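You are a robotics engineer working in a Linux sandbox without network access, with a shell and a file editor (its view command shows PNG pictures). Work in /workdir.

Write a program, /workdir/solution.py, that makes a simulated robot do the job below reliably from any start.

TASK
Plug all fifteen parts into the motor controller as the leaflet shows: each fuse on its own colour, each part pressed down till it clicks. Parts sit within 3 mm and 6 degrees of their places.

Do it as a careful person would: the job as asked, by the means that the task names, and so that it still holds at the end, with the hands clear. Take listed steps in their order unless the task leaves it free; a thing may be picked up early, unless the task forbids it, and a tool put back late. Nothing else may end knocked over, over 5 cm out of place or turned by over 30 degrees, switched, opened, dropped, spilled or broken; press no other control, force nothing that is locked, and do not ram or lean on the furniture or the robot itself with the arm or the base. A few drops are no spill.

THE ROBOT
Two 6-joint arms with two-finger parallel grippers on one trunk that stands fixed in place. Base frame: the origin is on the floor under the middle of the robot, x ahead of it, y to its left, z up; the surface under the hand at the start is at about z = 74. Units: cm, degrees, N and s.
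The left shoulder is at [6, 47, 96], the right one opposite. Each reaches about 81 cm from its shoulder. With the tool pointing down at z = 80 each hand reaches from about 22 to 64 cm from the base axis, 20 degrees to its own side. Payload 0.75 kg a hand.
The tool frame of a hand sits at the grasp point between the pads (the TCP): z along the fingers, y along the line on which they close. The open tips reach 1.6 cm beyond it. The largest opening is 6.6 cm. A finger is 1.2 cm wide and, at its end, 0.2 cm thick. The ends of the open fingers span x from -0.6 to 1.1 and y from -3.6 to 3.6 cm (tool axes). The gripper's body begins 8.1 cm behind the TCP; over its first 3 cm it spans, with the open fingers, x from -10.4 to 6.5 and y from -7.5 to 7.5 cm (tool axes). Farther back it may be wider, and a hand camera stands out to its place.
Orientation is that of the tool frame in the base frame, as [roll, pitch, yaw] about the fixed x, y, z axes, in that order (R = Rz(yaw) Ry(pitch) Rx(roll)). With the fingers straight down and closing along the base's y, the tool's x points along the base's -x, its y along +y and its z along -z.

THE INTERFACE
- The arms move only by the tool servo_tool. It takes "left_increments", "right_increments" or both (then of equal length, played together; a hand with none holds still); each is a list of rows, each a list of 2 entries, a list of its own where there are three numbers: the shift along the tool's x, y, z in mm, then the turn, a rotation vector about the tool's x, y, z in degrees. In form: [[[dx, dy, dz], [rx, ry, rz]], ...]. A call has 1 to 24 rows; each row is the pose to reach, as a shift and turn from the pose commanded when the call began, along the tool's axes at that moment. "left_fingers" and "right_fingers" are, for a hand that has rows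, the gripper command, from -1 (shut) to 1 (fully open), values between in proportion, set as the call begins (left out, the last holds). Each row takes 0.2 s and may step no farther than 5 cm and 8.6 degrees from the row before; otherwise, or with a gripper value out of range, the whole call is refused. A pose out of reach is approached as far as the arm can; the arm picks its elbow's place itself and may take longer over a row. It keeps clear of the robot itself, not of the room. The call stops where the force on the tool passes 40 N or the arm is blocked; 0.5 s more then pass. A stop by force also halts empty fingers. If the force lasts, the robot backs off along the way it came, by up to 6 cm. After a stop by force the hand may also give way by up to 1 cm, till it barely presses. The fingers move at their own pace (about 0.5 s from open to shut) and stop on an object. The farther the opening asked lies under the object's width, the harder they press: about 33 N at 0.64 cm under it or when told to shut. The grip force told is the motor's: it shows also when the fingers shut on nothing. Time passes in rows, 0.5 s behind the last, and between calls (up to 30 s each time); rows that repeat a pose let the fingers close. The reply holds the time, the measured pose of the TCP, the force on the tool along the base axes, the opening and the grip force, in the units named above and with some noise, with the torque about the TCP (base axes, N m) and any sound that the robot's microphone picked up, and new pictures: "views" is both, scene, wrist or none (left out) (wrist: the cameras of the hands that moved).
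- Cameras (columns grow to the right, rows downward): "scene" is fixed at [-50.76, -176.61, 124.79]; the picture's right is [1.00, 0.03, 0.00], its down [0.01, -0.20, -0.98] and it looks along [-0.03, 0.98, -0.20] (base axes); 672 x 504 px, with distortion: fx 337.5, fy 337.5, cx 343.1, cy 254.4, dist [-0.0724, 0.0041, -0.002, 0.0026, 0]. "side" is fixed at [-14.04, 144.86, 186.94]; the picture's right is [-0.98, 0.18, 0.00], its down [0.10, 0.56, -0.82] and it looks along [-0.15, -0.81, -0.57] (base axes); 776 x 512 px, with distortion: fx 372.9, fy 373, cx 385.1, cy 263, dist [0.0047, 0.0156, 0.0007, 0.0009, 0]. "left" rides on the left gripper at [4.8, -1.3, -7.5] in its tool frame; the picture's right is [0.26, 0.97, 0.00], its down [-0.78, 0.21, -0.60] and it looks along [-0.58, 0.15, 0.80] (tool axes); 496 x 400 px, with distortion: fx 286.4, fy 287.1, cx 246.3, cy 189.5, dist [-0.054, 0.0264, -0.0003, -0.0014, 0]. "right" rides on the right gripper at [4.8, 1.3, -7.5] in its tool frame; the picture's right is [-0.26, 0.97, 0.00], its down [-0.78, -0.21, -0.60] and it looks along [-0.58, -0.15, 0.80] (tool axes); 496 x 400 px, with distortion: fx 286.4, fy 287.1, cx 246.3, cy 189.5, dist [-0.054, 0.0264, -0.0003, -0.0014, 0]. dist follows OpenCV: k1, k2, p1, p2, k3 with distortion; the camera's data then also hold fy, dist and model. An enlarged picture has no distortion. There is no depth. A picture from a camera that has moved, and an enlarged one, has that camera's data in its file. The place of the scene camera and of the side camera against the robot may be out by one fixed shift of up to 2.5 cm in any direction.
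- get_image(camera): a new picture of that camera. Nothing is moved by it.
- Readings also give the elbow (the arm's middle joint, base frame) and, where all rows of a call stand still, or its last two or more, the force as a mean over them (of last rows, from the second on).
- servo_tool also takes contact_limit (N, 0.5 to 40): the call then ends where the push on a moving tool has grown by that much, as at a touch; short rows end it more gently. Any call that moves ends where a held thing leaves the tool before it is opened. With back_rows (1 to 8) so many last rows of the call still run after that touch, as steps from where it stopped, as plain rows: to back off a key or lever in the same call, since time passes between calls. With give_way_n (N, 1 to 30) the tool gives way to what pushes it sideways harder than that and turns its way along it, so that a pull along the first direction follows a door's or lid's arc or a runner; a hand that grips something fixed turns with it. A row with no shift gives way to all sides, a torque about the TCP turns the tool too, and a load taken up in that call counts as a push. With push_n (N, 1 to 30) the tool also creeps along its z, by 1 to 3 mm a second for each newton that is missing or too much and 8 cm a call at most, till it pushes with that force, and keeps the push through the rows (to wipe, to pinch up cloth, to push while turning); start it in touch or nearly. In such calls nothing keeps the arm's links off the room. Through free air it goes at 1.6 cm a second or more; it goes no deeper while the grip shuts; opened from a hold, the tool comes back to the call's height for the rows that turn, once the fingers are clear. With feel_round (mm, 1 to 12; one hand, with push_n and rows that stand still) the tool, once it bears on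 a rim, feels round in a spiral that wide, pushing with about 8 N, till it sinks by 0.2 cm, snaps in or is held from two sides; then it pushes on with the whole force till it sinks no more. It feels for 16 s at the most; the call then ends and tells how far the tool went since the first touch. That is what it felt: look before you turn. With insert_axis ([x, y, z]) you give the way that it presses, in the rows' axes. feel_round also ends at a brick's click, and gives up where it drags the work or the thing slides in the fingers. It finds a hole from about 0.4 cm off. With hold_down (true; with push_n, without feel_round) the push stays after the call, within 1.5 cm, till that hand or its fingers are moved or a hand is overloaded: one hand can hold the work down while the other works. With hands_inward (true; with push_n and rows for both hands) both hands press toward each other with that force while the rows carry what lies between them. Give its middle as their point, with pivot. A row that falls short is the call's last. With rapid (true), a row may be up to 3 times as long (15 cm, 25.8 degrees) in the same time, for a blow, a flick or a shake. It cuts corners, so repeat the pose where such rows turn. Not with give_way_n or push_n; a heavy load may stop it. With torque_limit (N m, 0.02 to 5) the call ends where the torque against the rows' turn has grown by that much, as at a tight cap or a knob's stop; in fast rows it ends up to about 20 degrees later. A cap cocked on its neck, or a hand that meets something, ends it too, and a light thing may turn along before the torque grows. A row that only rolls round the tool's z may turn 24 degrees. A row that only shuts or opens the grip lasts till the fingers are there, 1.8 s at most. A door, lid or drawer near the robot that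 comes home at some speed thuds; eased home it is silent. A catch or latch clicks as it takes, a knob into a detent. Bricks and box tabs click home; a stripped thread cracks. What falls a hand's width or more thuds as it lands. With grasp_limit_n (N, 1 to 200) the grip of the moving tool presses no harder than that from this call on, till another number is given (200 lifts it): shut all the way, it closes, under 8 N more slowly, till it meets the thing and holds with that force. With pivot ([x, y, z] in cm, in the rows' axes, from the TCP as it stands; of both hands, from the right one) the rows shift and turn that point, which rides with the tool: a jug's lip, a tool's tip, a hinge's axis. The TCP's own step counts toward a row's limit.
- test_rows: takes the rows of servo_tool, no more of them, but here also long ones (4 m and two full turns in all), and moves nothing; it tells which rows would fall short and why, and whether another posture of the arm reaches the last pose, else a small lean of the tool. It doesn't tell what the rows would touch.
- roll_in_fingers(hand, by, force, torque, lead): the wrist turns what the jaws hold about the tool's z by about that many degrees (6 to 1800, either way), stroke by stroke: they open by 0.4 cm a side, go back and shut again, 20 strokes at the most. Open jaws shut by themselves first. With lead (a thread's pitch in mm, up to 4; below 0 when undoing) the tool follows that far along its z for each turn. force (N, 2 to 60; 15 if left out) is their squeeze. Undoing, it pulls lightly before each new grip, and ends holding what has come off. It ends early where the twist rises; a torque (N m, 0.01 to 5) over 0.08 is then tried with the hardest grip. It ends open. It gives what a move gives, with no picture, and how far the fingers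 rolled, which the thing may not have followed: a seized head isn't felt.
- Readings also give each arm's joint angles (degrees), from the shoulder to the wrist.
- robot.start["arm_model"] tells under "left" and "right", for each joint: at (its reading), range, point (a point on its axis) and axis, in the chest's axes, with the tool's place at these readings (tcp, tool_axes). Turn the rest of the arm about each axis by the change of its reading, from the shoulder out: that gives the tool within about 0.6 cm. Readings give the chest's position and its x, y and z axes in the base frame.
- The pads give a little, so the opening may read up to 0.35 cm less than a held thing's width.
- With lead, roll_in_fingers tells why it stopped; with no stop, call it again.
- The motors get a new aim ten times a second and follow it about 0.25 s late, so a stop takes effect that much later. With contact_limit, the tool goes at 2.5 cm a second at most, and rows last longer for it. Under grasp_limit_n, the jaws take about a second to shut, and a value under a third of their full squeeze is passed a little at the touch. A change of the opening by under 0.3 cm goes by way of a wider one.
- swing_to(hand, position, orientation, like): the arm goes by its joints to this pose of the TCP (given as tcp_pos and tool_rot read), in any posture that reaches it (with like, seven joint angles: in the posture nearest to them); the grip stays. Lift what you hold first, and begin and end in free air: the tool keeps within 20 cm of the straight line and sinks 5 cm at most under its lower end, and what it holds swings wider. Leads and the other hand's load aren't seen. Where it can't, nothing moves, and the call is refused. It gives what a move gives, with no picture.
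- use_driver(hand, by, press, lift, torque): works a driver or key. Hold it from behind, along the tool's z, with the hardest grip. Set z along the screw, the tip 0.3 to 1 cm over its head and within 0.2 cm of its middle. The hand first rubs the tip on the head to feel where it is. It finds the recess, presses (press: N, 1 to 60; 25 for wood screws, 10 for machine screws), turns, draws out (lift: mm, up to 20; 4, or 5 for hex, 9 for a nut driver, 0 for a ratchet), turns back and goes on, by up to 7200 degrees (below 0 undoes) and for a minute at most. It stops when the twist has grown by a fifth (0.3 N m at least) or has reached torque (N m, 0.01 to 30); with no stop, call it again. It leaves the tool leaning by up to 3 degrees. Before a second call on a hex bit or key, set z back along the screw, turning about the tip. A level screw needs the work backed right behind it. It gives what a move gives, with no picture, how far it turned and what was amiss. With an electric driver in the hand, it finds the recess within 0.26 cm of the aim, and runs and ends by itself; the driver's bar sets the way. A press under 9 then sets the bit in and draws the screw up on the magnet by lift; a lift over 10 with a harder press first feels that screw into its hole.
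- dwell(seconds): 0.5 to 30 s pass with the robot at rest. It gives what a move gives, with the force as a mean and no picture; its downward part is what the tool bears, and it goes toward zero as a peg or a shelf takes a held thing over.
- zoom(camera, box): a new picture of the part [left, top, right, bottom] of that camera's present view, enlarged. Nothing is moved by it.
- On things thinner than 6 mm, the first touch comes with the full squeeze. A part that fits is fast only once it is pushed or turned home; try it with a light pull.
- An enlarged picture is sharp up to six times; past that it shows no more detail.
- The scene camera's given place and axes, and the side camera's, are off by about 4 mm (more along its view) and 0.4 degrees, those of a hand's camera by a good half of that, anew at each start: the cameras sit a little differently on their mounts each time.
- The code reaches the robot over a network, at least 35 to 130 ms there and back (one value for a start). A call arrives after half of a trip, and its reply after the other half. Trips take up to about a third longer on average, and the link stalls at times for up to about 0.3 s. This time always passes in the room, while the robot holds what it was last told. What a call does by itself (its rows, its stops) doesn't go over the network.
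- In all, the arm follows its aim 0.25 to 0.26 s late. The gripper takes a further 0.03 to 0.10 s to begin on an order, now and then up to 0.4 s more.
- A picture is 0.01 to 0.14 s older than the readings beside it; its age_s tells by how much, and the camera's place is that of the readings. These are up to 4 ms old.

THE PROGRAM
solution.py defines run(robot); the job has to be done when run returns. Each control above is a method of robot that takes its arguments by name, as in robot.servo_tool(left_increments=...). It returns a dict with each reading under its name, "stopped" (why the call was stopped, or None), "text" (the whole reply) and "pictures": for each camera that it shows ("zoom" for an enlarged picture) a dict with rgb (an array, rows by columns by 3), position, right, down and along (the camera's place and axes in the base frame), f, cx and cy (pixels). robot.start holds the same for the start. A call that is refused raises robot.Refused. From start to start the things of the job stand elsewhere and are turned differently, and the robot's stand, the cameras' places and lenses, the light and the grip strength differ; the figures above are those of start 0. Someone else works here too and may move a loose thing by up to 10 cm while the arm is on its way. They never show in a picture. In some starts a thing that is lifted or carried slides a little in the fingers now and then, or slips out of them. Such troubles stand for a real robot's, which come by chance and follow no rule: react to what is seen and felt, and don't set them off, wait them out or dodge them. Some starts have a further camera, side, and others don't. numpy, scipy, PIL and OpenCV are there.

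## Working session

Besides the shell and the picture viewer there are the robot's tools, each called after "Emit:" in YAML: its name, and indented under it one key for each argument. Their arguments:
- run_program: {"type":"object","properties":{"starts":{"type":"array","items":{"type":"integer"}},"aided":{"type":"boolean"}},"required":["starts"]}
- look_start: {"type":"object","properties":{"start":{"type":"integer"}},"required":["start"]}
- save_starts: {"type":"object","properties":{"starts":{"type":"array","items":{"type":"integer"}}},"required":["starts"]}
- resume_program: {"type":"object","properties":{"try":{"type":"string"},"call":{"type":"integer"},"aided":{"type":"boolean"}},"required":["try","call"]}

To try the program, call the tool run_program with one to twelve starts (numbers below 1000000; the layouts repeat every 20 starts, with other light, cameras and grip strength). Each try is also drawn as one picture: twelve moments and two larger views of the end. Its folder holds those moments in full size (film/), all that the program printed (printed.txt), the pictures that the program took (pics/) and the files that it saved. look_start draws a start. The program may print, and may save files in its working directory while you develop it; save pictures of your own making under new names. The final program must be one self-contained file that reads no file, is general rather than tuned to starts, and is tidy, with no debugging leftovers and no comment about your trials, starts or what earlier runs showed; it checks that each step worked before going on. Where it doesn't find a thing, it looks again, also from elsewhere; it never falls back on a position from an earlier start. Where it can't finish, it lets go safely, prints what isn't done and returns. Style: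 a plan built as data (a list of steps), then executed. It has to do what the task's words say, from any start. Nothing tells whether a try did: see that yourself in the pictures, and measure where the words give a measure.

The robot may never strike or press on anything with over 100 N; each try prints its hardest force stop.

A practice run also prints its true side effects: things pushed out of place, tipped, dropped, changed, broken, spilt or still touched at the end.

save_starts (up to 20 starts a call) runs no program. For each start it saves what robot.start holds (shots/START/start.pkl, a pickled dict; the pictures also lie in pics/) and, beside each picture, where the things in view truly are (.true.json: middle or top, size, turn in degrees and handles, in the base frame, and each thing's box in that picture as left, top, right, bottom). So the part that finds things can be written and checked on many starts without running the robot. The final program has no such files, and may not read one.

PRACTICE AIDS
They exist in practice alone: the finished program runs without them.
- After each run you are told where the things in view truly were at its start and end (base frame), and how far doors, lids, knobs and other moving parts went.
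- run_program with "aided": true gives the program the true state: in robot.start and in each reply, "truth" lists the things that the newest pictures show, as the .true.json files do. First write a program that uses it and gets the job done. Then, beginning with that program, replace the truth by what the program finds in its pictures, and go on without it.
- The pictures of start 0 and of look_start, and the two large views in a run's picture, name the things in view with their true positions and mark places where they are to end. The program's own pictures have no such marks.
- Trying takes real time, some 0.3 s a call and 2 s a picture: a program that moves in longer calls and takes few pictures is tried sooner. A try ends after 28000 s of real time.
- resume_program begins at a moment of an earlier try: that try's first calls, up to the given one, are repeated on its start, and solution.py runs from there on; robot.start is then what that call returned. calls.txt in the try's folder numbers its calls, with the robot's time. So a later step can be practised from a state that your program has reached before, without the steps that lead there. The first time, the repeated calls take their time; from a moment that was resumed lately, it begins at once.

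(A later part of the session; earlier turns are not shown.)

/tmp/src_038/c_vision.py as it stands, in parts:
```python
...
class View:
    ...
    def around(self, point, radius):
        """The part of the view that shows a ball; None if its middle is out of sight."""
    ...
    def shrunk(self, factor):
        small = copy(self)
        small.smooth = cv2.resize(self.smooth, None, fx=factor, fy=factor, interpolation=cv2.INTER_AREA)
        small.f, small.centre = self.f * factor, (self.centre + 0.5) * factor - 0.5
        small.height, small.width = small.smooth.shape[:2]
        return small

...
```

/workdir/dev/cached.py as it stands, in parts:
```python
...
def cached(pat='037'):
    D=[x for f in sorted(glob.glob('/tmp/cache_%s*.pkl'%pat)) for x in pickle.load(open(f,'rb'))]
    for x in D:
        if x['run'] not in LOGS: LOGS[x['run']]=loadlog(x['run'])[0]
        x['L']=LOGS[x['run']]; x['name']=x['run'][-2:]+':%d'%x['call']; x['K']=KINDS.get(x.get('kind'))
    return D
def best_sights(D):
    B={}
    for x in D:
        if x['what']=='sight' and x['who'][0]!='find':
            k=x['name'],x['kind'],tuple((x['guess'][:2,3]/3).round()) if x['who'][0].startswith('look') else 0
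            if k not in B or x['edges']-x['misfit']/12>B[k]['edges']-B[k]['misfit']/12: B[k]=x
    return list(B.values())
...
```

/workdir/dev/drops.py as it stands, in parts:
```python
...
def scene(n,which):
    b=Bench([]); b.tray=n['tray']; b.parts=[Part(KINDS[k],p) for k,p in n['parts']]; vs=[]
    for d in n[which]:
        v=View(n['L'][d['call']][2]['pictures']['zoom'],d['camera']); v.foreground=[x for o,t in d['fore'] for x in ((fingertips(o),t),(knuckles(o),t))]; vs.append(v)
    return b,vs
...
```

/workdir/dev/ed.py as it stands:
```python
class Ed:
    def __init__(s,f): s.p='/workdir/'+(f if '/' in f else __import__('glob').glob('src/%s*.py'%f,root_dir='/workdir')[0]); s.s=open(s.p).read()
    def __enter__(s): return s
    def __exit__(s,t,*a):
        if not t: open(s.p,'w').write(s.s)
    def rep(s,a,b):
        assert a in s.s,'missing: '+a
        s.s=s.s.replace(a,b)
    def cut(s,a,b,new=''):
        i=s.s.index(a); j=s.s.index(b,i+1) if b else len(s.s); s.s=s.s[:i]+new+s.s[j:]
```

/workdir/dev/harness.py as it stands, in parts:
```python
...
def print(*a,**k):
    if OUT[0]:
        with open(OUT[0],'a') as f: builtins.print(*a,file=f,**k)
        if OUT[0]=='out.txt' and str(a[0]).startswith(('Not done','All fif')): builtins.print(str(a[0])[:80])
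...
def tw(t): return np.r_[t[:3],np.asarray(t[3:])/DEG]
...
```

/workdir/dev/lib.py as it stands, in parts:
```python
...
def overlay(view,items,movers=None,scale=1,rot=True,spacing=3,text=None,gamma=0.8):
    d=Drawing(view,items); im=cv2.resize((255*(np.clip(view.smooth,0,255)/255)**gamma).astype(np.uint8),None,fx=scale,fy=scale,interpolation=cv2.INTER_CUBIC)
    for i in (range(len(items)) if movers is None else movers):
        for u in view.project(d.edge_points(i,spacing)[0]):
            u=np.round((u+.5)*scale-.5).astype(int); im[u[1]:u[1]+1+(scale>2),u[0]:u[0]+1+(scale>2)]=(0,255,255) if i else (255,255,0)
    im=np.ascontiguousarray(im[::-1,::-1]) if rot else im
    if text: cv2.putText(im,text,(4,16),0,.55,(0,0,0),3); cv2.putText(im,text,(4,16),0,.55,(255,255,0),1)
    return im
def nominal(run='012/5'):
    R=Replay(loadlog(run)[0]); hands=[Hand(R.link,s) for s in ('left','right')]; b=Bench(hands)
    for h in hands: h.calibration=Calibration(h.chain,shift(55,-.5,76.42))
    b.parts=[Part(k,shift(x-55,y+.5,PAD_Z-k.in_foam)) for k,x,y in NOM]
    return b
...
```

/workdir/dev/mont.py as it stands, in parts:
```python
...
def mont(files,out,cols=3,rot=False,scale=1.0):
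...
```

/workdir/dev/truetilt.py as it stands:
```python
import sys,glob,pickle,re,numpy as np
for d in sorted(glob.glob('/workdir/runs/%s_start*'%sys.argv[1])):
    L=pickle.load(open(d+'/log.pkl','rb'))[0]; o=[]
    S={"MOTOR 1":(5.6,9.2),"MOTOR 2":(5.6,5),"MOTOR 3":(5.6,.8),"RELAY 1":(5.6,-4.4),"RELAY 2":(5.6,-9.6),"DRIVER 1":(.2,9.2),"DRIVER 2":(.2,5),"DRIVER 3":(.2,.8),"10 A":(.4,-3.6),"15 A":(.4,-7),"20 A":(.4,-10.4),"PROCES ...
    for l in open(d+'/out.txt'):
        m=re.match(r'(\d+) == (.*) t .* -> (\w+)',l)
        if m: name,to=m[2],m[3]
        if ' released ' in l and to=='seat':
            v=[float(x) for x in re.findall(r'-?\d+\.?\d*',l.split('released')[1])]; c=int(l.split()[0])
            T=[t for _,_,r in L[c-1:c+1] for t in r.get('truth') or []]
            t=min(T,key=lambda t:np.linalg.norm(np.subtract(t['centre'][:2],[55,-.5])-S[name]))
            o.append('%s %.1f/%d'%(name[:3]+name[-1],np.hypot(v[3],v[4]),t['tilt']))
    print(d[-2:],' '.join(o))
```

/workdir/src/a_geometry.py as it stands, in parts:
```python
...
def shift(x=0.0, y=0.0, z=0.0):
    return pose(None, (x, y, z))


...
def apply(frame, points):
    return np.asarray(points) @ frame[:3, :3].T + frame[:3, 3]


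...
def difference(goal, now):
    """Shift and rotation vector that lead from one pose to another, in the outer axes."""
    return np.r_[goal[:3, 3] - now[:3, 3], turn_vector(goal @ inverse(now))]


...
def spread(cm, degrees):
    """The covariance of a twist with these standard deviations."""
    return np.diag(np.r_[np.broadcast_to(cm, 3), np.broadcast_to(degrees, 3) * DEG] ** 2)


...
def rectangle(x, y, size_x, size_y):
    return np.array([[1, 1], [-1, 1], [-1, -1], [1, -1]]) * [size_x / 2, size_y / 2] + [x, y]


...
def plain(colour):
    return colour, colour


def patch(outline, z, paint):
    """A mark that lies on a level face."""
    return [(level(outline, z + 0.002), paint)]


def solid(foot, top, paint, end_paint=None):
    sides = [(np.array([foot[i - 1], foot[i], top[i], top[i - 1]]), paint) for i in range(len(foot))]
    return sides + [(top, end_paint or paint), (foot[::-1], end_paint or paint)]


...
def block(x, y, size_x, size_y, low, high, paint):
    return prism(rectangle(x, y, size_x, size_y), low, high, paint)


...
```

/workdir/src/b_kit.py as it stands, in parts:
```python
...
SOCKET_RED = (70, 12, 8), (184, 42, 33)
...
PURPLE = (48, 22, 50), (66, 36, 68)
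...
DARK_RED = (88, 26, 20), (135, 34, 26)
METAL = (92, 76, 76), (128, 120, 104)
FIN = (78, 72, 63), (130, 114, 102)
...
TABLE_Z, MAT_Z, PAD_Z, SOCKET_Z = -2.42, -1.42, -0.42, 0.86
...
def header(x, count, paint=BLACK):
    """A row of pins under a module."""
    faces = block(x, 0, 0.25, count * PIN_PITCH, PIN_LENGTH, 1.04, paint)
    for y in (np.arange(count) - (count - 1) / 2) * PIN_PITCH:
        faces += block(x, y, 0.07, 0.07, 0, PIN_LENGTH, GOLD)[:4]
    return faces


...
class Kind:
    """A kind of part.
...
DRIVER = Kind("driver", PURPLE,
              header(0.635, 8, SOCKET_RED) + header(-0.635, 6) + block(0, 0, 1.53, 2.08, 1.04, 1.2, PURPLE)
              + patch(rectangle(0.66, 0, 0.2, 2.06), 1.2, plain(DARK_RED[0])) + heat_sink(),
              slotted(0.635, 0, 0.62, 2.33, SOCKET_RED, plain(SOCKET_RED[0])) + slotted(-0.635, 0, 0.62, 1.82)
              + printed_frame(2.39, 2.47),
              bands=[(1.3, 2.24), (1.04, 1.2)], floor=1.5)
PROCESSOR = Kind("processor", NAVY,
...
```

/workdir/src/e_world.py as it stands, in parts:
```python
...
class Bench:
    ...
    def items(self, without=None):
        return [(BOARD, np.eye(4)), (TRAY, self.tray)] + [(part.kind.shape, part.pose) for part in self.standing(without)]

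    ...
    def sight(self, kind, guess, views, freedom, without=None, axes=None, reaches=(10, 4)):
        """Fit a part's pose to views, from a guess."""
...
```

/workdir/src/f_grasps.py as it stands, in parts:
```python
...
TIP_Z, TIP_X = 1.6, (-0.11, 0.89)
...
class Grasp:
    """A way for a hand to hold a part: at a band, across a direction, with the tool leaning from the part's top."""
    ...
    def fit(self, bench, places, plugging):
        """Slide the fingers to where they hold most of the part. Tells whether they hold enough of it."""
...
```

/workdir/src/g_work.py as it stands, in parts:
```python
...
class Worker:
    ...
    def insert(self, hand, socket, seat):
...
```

```bash
cd /workdir && export OMP_NUM_THREADS=1 && python3 dev/truetilt.py 038 && cat > /tmp/t1.py <<'EOF'
exec(open('/workdir/dev/cached.py').read())
D=cached('038_43')+cached('038_38'); B=[x for x in best_sights(D) if x['kind']=='driver' and x['who'][0]=='locate']
ims=[]
for x in B[:4]:
    b,vs=scene(x,'views'); t=b.sight(x['K'],x['seat'],vs,spread(.1,.1),reaches=(6,4))
    print(x['name'],x['edges'],tw(difference(x['pose'],x['seat'])),t.edges,tw(difference(t.pose,x['seat'])))
    for v in vs[:2]:
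        c=v.around(apply(t.pose,x['K'].middle),x['K'].radius); c=c.shrunk(330/c.width)
        ims+=[cv2.resize(overlay(c,[(x['K'].shape,p)]+b.items()+c.foreground,[0],1,text=x['name'],gamma=.6),(330,330)) for p in (t.pose,x['pose'])]
mont(ims,'/tmp/m.png',4)
EOF
python3 /tmp/t1.py
```

```text
37 MOT1 0.7/1 MOT2 1.7/0 MOT3 1.1/1 REL1 0.2/0 REL2 0.4/0 DRI1 3.5/1 DRI2 3.8/1 DRI3 3.1/0 10 A 0.9/0 15 A 1.3/0 20 A 0.3/0 PROR 0.6/1 DISY 0.4/0 SPED 0.7/0 TORE 1.3/0
38 MOT1 1.2/1 MOT2 6.5/2 MOT2 5.7/1 MOT2 4.1/2 MOT3 2.1/2 REL1 0.7/0 REL2 0.8/1 DRI1 2.8/2 DRI2 3.1/1 DRI3 3.2/0 10 A 2.5/1 15 A 1.1/0 20 A 1.0/1 PROR 1.1/1 DISY 0.3/0 SPED 1.0/0 TORE 1.7/0
39 MOT1 1.6/1 MOT2 2.0/0 MOT3 0.3/0 REL1 0.5/0 REL2 0.4/0 DRI1 2.9/2 DRI2 4.1/1 DRI3 3.8/0 10 A 2.9/2 15 A 0.9/0 20 A 0.4/1 PROR 2.1/1 DISY 0.8/1 SPED 0.4/0 TORE 1.4/0
40 MOT1 0.8/0 MOT2 4.7/3 MOT3 0.9/0 REL1 0.6/1 REL2 0.4/0 DRI1 3.5/1 DRI2 4.4/1 DRI3 3.5/1 10 A 1.0/1 15 A 2.5/1 20 A 0.3/1 PROR 0.3/1 DISY 0.3/0 SPED 0.5/0 TORE 1.2/0
41 
42 MOT1 1.3/1 MOT2 3.6/1 MOT3 2.4/2 REL1 0.8/1 REL2 1.4/1 DRI1 5.0/0 DRI1 1.7/3 DRI2 4.1/0 DRI3 3.3/1 10 A 2.4/1 15 A 2.4/1 20 A 1.8/1 PROR 1.8/1 DISY 0.6/0 SPED 1.1/0 TORE 1.4/0
43 MOT1 0.7/1 MOT2 1.4/0 MOT3 1.0/1 REL1 3.2/2 REL2 0.7/1 DRI1 2.7/2 DRI2 3.9/1 DRI3 3.9/0 10 A 2.6/1 15 A 0.8/1 15 A 0.8/1
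44 MOT1 1.5/1 MOT2 0.9/0 MOT3 3.1/3 REL1 0.6/0 REL2 0.8/1 DRI1 3.9/1 DRI2 4.1/0 DRI3 3.2/1 10 A 2.0/1 15 A 1.1/0 20 A 1.4/1 PROR 1.2/0 DISY 0.5/1 SPED 0.7/0 TORE 0.4/0
43:434 0.6143358195957838 [ 0.04  0.    0.09 -0.01 -2.72 -0.76] 0.5904695511410808 [-0.02  0.    0.09 -0.   -0.14 -0.06]
43:468 0.5483914361881782 [ 0.05 -0.    0.08 -0.33 -3.91 -1.08] 0.505485878480451 [-0.06  0.01  0.08 -0.04 -0.14 -0.06]
43:512 0.5895896264815219 [ 0.04  0.    0.08 -0.35 -3.91 -0.56] 0.5428152460161535 [-0.07  0.01  0.07 -0.13 -0.22  0.04]
38:427 0.6096582936224423 [ 0.05  0.02  0.09  0.23 -2.8  -0.77] 0.5851282303602817 [-0.02  0.01  0.09  0.08 -0.13 -0.08]
```

View /tmp/m.png

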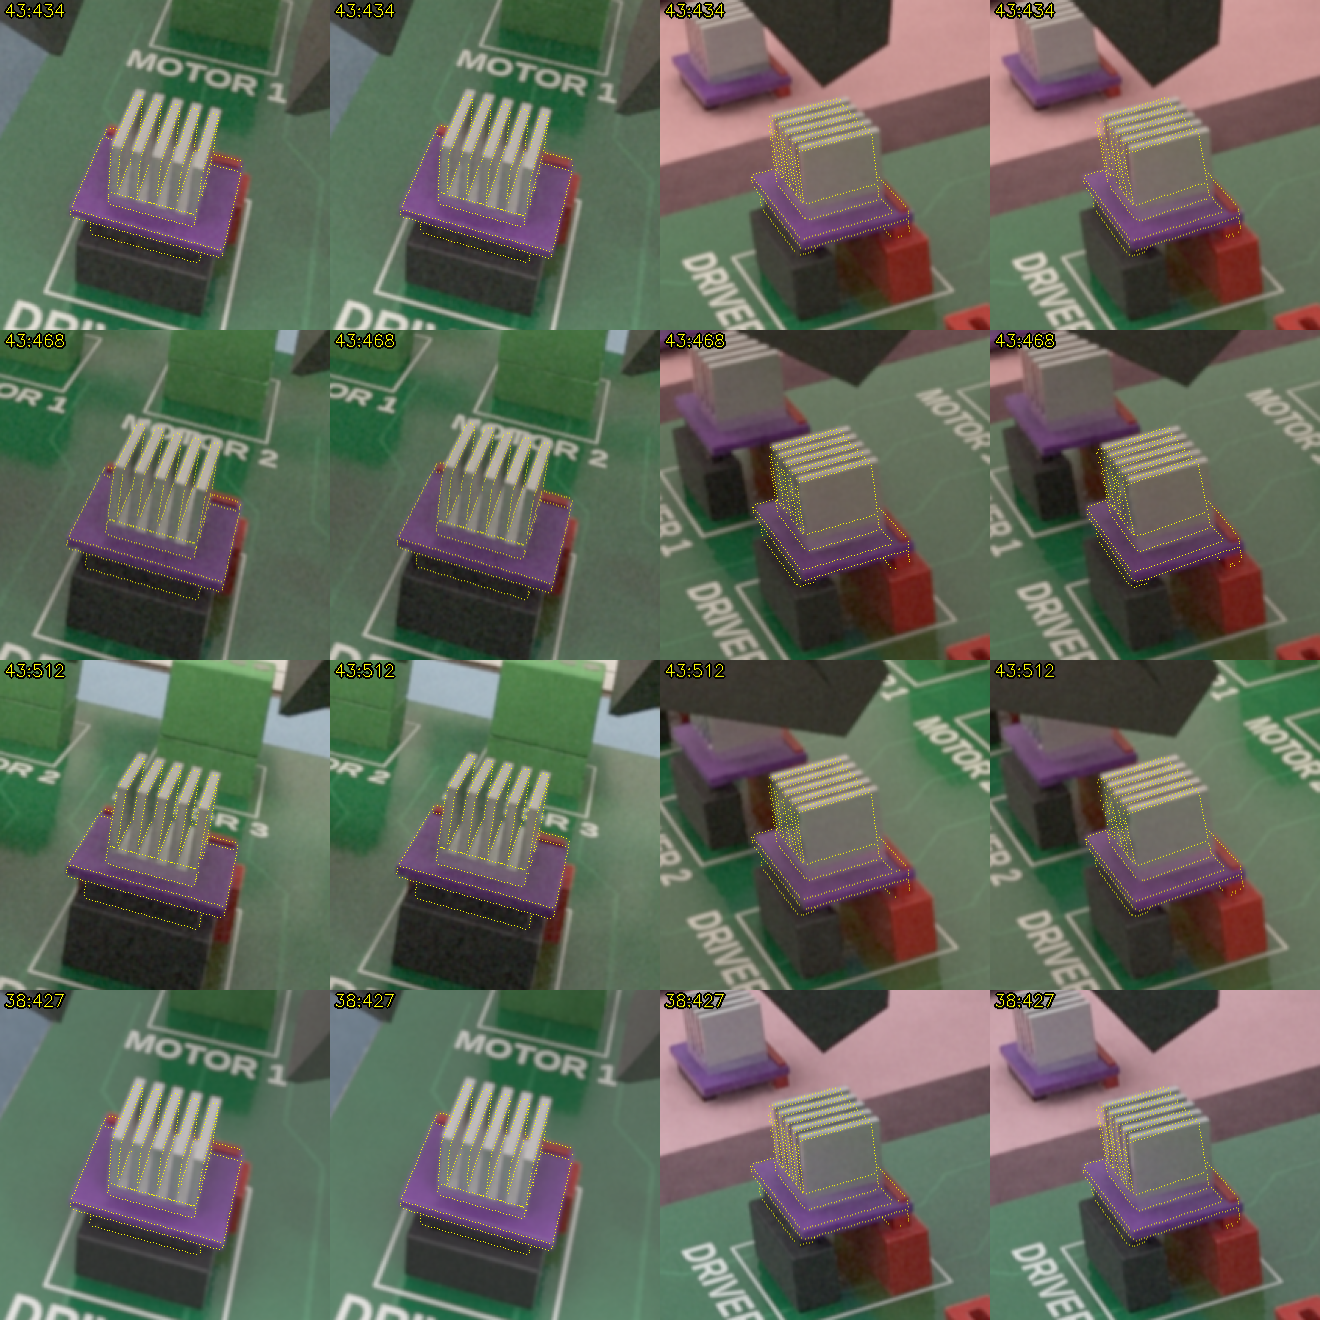

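```bash
cd /workdir && export OMP_NUM_THREADS=1 && cat > /tmp/t1.py <<'EOF'
exec(open('/workdir/dev/cached.py').read())
D=cached('037')+cached('038_43')+cached('038_38'); B=[x for x in best_sights(D) if x['kind']=='driver' and x['who'][0]=='locate']
SC=[scene(x,'views') for x in B]
def sink(sx,x0,top,base,pitch,th):
    faces, outline = block(x0, 0, sx, 4*pitch+th, 1.2, base, METAL), rectangle(x0, (top+base)/2, sx, top-base)[::-1]
    for y in np.arange(-2, 3) * pitch:
        faces += solid(np.insert(outline, 1, y - th/2, 1), np.insert(outline, 1, y + th/2, 1), plain(FIN[1]), FIN)
    return faces
def one(p):
    sx,x0,top,base,pitch,th,w=p
    K=Kind("driver", PURPLE,header(0.635, 8, SOCKET_RED) + header(-0.635, 6) + block(0, 0, w, 2.08, 1.04, 1.2, PURPLE)+ patch(rectangle(0.66, 0, 0.2, 2.06), 1.2, plain(DARK_RED[0])) + sink(sx,x0,top,base,pitch,th),DRIVER.socket,DRIVER.bands,1.5)
    R=[b.sight(K,x['pose'],vs,spread(.3,4),reaches=(10,4)) for x,(b,vs) in zip(B,SC)]
    T=np.array([tw(difference(r.pose,x['seat'])) for r,x in zip(R,B)])*[10,10,10,1,1,1]
    return '%s %.3f %s %s'%(p,np.mean([r.edges for r in R]),T.mean(0).round(1),T.std(0).round(1))
P=[(1.06,0,2.24,1.45,.27,.12,1.53),(1.12,0,2.24,1.45,.27,.12,1.53),(1.2,0,2.24,1.45,.27,.12,1.53),(1.26,0,2.24,1.45,.27,.12,1.53),(1.2,0,2.2,1.45,.27,.12,1.53),(1.2,0,2.3,1.45,.27,.12,1.53),(1.2,0,2.24,1.4,.27,.12,1.53),(1.2,0,2.24,1.5,.27,.12,1.53),(1.2,0,2.24,1.45,.275,.1,1.53),(1.2,0,2.24,1.45,.27,.12,1.58),(1.2,-.04,2.24,1.45,.27,.12,1.53),(1.2,.04,2.24,1.45,.27,.12,1.53)]
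with mp.Pool(2) as p: print('\n'.join(p.map(one,P)))
EOF
python3 /tmp/t1.py
```

```text
(1.06, 0, 2.24, 1.45, 0.27, 0.12, 1.53) 0.580 [ 0.4  0.   0.9 -0.1 -3.4 -0.7] [0.1 0.1 0.1 0.2 0.6 0.3]
(1.12, 0, 2.24, 1.45, 0.27, 0.12, 1.53) 0.581 [ 0.4  0.1  0.8 -0.1 -3.1 -0.5] [0.1 0.1 0.1 0.2 0.6 0.3]
(1.2, 0, 2.24, 1.45, 0.27, 0.12, 1.53) 0.568 [ 0.2  0.1  0.8  0.  -2.4 -0.2] [0.1 0.1 0.1 0.2 0.7 0.3]
(1.26, 0, 2.24, 1.45, 0.27, 0.12, 1.53) 0.559 [ 0.1  0.1  0.8  0.  -2.3 -0.2] [0.1 0.1 0.1 0.2 0.6 0.3]
(1.2, 0, 2.2, 1.45, 0.27, 0.12, 1.53) 0.527 [ 0.  -0.   1.2 -0.3 -2.9 -0.3] [0.2 0.1 0.2 0.2 1.1 0.4]
(1.2, 0, 2.3, 1.45, 0.27, 0.12, 1.53) 0.607 [ 0.1  0.2  0.3  0.3 -0.7 -0.3] [0.3 0.1 0.1 0.2 1.1 0.3]
(1.2, 0, 2.24, 1.4, 0.27, 0.12, 1.53) 0.561 [ 0.2  0.1  0.8  0.1 -2.4 -0.1] [0.1 0.1 0.1 0.2 0.5 0.3]
(1.2, 0, 2.24, 1.5, 0.27, 0.12, 1.53) 0.563 [ 0.3  0.1  0.8 -0.  -2.7 -0.2] [0.1 0.1 0.1 0.2 0.6 0.3]
(1.2, 0, 2.24, 1.45, 0.275, 0.1, 1.53) 0.537 [ 0.3  0.1  0.8  0.4 -2.6 -0.2] [0.1 0.1 0.1 0.2 0.7 0.3]
(1.2, 0, 2.24, 1.45, 0.27, 0.12, 1.58) 0.592 [ 0.3  0.1  0.8  0.  -1.8 -0.3] [0.1 0.1 0.1 0.2 0.7 0.3]
(1.2, -0.04, 2.24, 1.45, 0.27, 0.12, 1.53) 0.535 [ 0.3  0.1  0.9  0.  -2.9 -0.2] [0.1 0.1 0.1 0.2 0.6 0.3]
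(1.2, 0.04, 2.24, 1.45, 0.27, 0.12, 1.53) 0.599 [ 0.3  0.1  0.8 -0.1 -2.6 -0.5] [0.1 0.1 0.1 0.2 0.6 0.3]
```

```bash
cd /workdir && export OMP_NUM_THREADS=1 && cat > /tmp/t2.py <<'EOF'
src=open('/tmp/t1.py').read(); exec(src[:src.index('def one(p)')])
I=[x for x in best_sights(D) if x['kind']=='driver' and x['who'][0]=='inspect'][::7]; SI=[scene(x,'views') for x in I]; B=B[::2]; SC=SC[::2]
def one(p):
    sx,x0,top,base,pitch,th,w,l,zt=p
    K=Kind("driver", PURPLE,header(0.635, 8, SOCKET_RED) + header(-0.635, 6) + block(0, 0, w, l, 1.04, zt, PURPLE)+ patch(rectangle(0.66, 0, 0.2, 2.06), zt, plain(DARK_RED[0])) + sink(sx,x0,top,base,pitch,th),DRIVER.socket,DRIVER.bands,1.5)
    R=[b.sight(K,x['pose'],vs,spread(.3,4),reaches=(10,4)) for x,(b,vs) in zip(B,SC)]
    Q=[b.sight(K,x['pose'],vs,spread(.3,4),reaches=(10,4)) for x,(b,vs) in zip(I,SI)]
    T=np.array([tw(difference(r.pose,x['seat'])) for r,x in zip(R,B)])*[10,10,10,1,1,1]
    U=np.array([tw(difference(r.pose,x['pose'])) for r,x in zip(Q,I)])*[10,10,10,1,1,1]
    a,c=np.mean([r.edges for r in R]),np.mean([r.edges for r in Q])
    return a+c,'%s %.3f %.3f %s %s | %s'%(np.round(p,3).tolist(),a,c,T.mean(0).round(1),T.std(0).round(1),U.mean(0).round(1))
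print(one((1.06,0,2.24,1.45,.27,.12,1.53,2.08,1.2))[1])
p=np.array([1.14,0,2.3,1.47,.27,.12,1.58,2.08,1.2]); st=np.array([.05,0,.03,.04,.007,.02,.03,.04,.03]); best=one(p); print(best[1])
with mp.Pool(2) as pool:
  for it in range(2):
    for i in np.flatnonzero(st):
        C=[p+s*st*np.eye(9)[i] for s in (1,-1)]
        for c,r in zip(C,pool.map(one,C)):
            if r[0]>best[0]+.003: best,p=r,c; print(r[1],flush=True)
EOF
time python3 /tmp/t2.py
```

```text
[1.06, 0.0, 2.24, 1.45, 0.27, 0.12, 1.53, 2.08, 1.2] 0.579 0.593 [ 0.4  0.   0.9 -0.2 -3.5 -0.7] [0.1 0.1 0.1 0.2 0.6 0.3] | [-0.   0.   0.   0.  -0.   0.1]
[1.14, 0.0, 2.3, 1.47, 0.27, 0.12, 1.58, 2.08, 1.2] 0.640 0.612 [ 0.4  0.2  0.3  0.3 -0.9 -0.4] [0.1 0.1 0.1 0.2 0.7 0.4] | [-0.1  0.   0.1  0.4  0.4  0. ]
[1.14, 0.0, 2.3, 1.43, 0.27, 0.12, 1.58, 2.08, 1.2] 0.648 0.623 [ 0.4  0.2  0.3  0.3 -0.9 -0.4] [0.1 0.1 0.1 0.2 0.7 0.4] | [-0.1  0.   0.1  0.4  0.4  0.1]
[1.14, 0.0, 2.3, 1.43, 0.27, 0.14, 1.58, 2.08, 1.2] 0.673 0.637 [ 0.4  0.2  0.3  0.2 -0.8 -0.5] [0.1 0.1 0.1 0.2 0.7 0.4] | [-0.1  0.   0.1  0.3  0.4  0. ]
[1.14, 0.0, 2.3, 1.43, 0.27, 0.14, 1.58, 2.12, 1.2] 0.680 0.637 [ 0.4  0.1  0.3 -0.  -0.9 -0.5] [0.1 0.1 0.1 0.2 0.7 0.4] | [-0.1 -0.   0.1  0.1  0.5 -0.1]
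[1.14, 0.0, 2.3, 1.43, 0.27, 0.16, 1.58, 2.12, 1.2] 0.681 0.640 [ 0.5  0.1  0.3 -0.1 -1.  -0.6] [0.1 0.1 0.1 0.1 0.7 0.4] | [-0.1 -0.   0.1  0.   0.3 -0.3]
real	1m16.619s
user	2m21.032s
sys	0m0.408s
```

```bash
cd /workdir && export OMP_NUM_THREADS=1 && python3 - <<'EOF'
import sys
sys.path.insert(0,'/workdir/dev')
from ed import Ed
with Ed('b') as e:
    e.rep("block(0, 0, 1.06, 1.2, 1.2, 1.45, METAL), rectangle(0, 1.845, 1.06, 0.79)[::-1]","block(0, 0, 1.14, 1.22, 1.2, 1.43, METAL), rectangle(0, 1.865, 1.14, 0.87)[::-1]")
    e.rep("y - 0.06, 1), np.insert(outline, 1, y + 0.06, 1)","y - 0.07, 1), np.insert(outline, 1, y + 0.07, 1)")
    e.rep("block(0, 0, 1.53, 2.08, 1.04, 1.2, PURPLE)","block(0, 0, 1.58, 2.12, 1.04, 1.2, PURPLE)")
    e.rep("bands=[(1.3, 2.24), (1.04, 1.2)]","bands=[(1.35, 2.3), (1.04, 1.2)]")
EOF
grep -B14 "did not take the driver" runs/037_start31/out.txt runs/038_start39/out.txt | grep -v " reg " | cut -c22-230; python3 dev/t_start.py | tail -12
```

```text
txt-416   sight driver 0.55 1.2 1082 at [ 0.25  4.98  0.16 -0.06 -3.6  -1.06] by [ 0.06 -0.05  0.06 -0.6  -3.97 -0.99]
txt-416   sight driver 0.55 1.2 1083 at [ 0.25  4.98  0.16 -0.08 -3.64 -1.13] by [ 0.06 -0.05  0.05 -0.61 -4.01 -1.06]
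txt-416  released [ 0.5 -0.2  1.  -0.1 -3.6 -1.1]
txt-416 == DRIVER 3 t 492 l 0 50 [ 1. 17.] -> seat [0. 0. 0.] c8
txt-417   move r [-11.79 -25.95   9.95] miss [ 0.21  0.05 -0.05  0.03 -0.17 -0.11] F [11.3, 5.6, -4.5] op 6.57 0.0
txt-418   move l [ 0.78 16.6   4.96] miss [ 0.37 -0.24  0.44 -0.66 -0.6  -0.12] F [0.5, -0.4, 4.5] op 2.77 0.1
txt-419   sight driver 0.74 0.8 332 at [ 1.08 16.87 -1.18 -0.18 -0.66  0.01] by [ 0.12  0.02 -0.   -0.28 -0.55  0.05]
txt-420   move l [ 0.49 16.98  2.69] miss [ 0.    0.1  -0.13  0.06  0.18 -0.01] F [-2.5, 3.0, 3.9] op 2.77 0.0
txt-421   sight driver 0.57 1.5 295 at [ 1.09 16.91 -1.2  -0.35 -0.94 -0.18] by [ 0.01  0.05 -0.02 -0.17 -0.28 -0.19]
txt-422   move l [ 0.45 16.85  1.91] miss [-0.03 -0.09 -0.08 -0.05  0.19 -0.13] F [-0.4, -1.9, 3.8] op 2.77 0.0
txt-423   press l 1.5 {'opening': 0, 'grasp_limit_n': 4} went [ 0.07  0.11 -0.06  0.1   0.02 -0.05] F [-3.4, 2.0, 1.2] op 1.75 5.6
txt-424   press l 1.5 {'opening': 0, 'grasp_limit_n': 200} went [ 0.02  0.03  0.02 -0.02 -0.01  0.04] F [-2.5, 2.1, 1.9] op 1.58 24.7
txt:While trying to plug a driver into DRIVER 3: the fingers did not take the driver

txt-418   sight driver 0.53 1.2 1075 at [ 0.25  5.01  0.16  0.24 -4.15 -1.24] by [ 0.09 -0.03  0.09 -0.41 -4.05 -1.08]
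txt-418   sight driver 0.53 1.2 1072 at [ 0.25  5.01  0.16  0.31 -4.15 -1.19] by [ 0.09 -0.03  0.09 -0.34 -4.05 -1.03]
txt-418  released [ 0.5  0.1  1.   0.3 -4.1 -1.2]
txt-418 == DRIVER 3 t 498 l 0 45 [ 1. 17.] -> seat [0. 0. 0.] c7
txt-419   move r [-11.8  -25.97  10.15] miss [ 0.2   0.03  0.15  0.08 -0.24  0.11] F [9.8, 5.2, -2.9] op 6.57 0.0
txt-420   move l [ 0.6  16.87  4.67] miss [ 0.05  0.05  0.11 -0.21  0.32 -0.16] F [-6.1, 4.3, 5.0] op 2.77 0.0
txt-421   sight driver 0.71 0.7 269 at [ 1.06 16.86 -1.18 -0.07 -0.58 -0.24] by [ 0.08  0.03 -0.   -0.22 -0.48 -0.04]
txt-422   move l [ 0.63 16.88  2.82] miss [ 0.03  0.02 -0.04 -0.23  0.1   0.12] F [0.6, -1.2, 3.5] op 2.77 0.0
txt-423   sight driver 0.62 1.1 273 at [ 1.01 16.87 -1.21 -0.32 -0.91 -0.24] by [-0.05  0.01 -0.03 -0.25 -0.33 -0.  ]
txt-424   move l [ 0.53 16.82  1.97] miss [-0.   -0.07 -0.06 -0.12  0.28 -0.07] F [1.4, -1.3, 4.0] op 2.77 0.1
txt-425   press l 1.5 {'opening': 0, 'grasp_limit_n': 4} went [-0.05 -0.01 -0.09  0.03  0.24 -0.08] F [-0.5, -0.4, -0.4] op 2.08 3.3
txt-426   press l 1.5 {'opening': 0, 'grasp_limit_n': 200} went [0. 0. 0. 0. 0. 0.] F [-3.8, 3.6, 1.2] op 1.98 31.6
txt:While trying to plug a driver into DRIVER 3: the fingers did not take the driver
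blue fuse      16 true median 0.55 low ['0.45 032/24', '0.45 026/18', '0.50 026/20'] false []
display        16 true median 0.66 low ['0.63 035/26', '0.63 032/21', '0.64 026/19'] false ['-0.56 024/15', '-0.55 026/18']
driver         48 true median 0.46 low ['0.39 024/14', '0.39 032/22', '0.39 026/19'] false ['-0.22 024/13', '-0.22 024/13']
knob           32 true median 0.74 low ['0.63 032/21', '0.67 026/18', '0.67 024/14'] false ['-0.65 026/20', '-0.64 024/15']
processor      16 true median 0.62 low ['0.58 032/21', '0.58 026/17', '0.59 035/28'] false []
red fuse       16 true median 0.79 low ['0.70 026/17', '0.77 032/24', '0.77 032/21'] false []
relay          32 true median 0.77 low ['0.64 024/15', '0.65 032/24', '0.67 026/18'] false ['-0.80 035/25', '-0.80 035/25']
terminal plug  48 true median 0.89 low ['0.85 032/24', '0.86 024/13', '0.86 032/24'] false []
yellow fuse    16 true median 0.68 low ['0.59 032/24', '0.63 032/22', '0.63 024/15'] false []
```

```bash
cd /workdir && export OMP_NUM_THREADS=1 && cat > /tmp/t3.py <<'EOF'
exec(open('/workdir/dev/lib.py').read())
b=nominal()
for t in (15,25,35,45,50):
    g=Grasp(b.hands[0],DRIVER,DRIVER.bands[0],0,t); ok=g.fit(b,[shift(1,17,PAD_Z-.75)],True)
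    print(t,ok,[apply(g.tool,[c,0,TIP_Z])[[0,2]] for c in TIP_X])
EOF
python3 /tmp/t3.py; sed -i 's/(z < TIP_Z + 0.2) \& (np.abs(x - np.mean(TIP_X)) < 0.65 + /(z < TIP_Z + 0.3) \& (np.abs(x - np.mean(TIP_X)) < 0.75 + /' src/f_grasps.py; grep -n "TIP_Z + 0.3" src/f_grasps.py; python3 /tmp/t3.py
```

```text
15 True [array([0.69, 1.75]), array([-0.27,  1.49])]
25 True [array([0.67, 1.92]), array([-0.23,  1.5 ])]
35 True [array([0.69, 2.06]), array([-0.13,  1.49])]
45 True [array([0.74, 2.21]), array([0.04, 1.51])]
50 True [array([0.81, 2.25]), array([0.17, 1.49])]
81:        overlap[np.any((z < TIP_Z + 0.3) & (np.abs(x - np.mean(TIP_X)) < 0.75 + 0.3 * (TIP_Z - z)), 1)] = 0
15 True [array([0.69, 1.75]), array([-0.27,  1.49])]
25 True [array([0.67, 1.92]), array([-0.23,  1.5 ])]
35 True [array([0.62, 2.07]), array([-0.2,  1.5])]
45 True [array([0.74, 2.21]), array([0.04, 1.51])]
50 True [array([0.81, 2.25]), array([0.17, 1.49])]
```

```bash
cd /workdir && export OMP_NUM_THREADS=1 && sed -i 's/(z < TIP_Z + 0.3) \& (np.abs(x - np.mean(TIP_X)) < 0.75 + /(z < TIP_Z + 0.2) \& (np.abs(x - np.mean(TIP_X)) < 0.65 + /' src/f_grasps.py && sed -i 's/(1.04, 1.2)\], floor=1.5)/(1.04, 1.2)], floor=1.6)/' src/b_kit.py && python3 /tmp/t3.py && dev/mk.sh
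```

```text
15 True [array([0.67, 1.85]), array([-0.3 ,  1.59])]
25 True [array([0.63, 2.01]), array([-0.27,  1.59])]
35 True [array([0.74, 2.16]), array([-0.08,  1.59])]
45 True [array([0.78, 2.32]), array([0.07, 1.61])]
50 True [array([0.7 , 2.35]), array([0.06, 1.58])]
```

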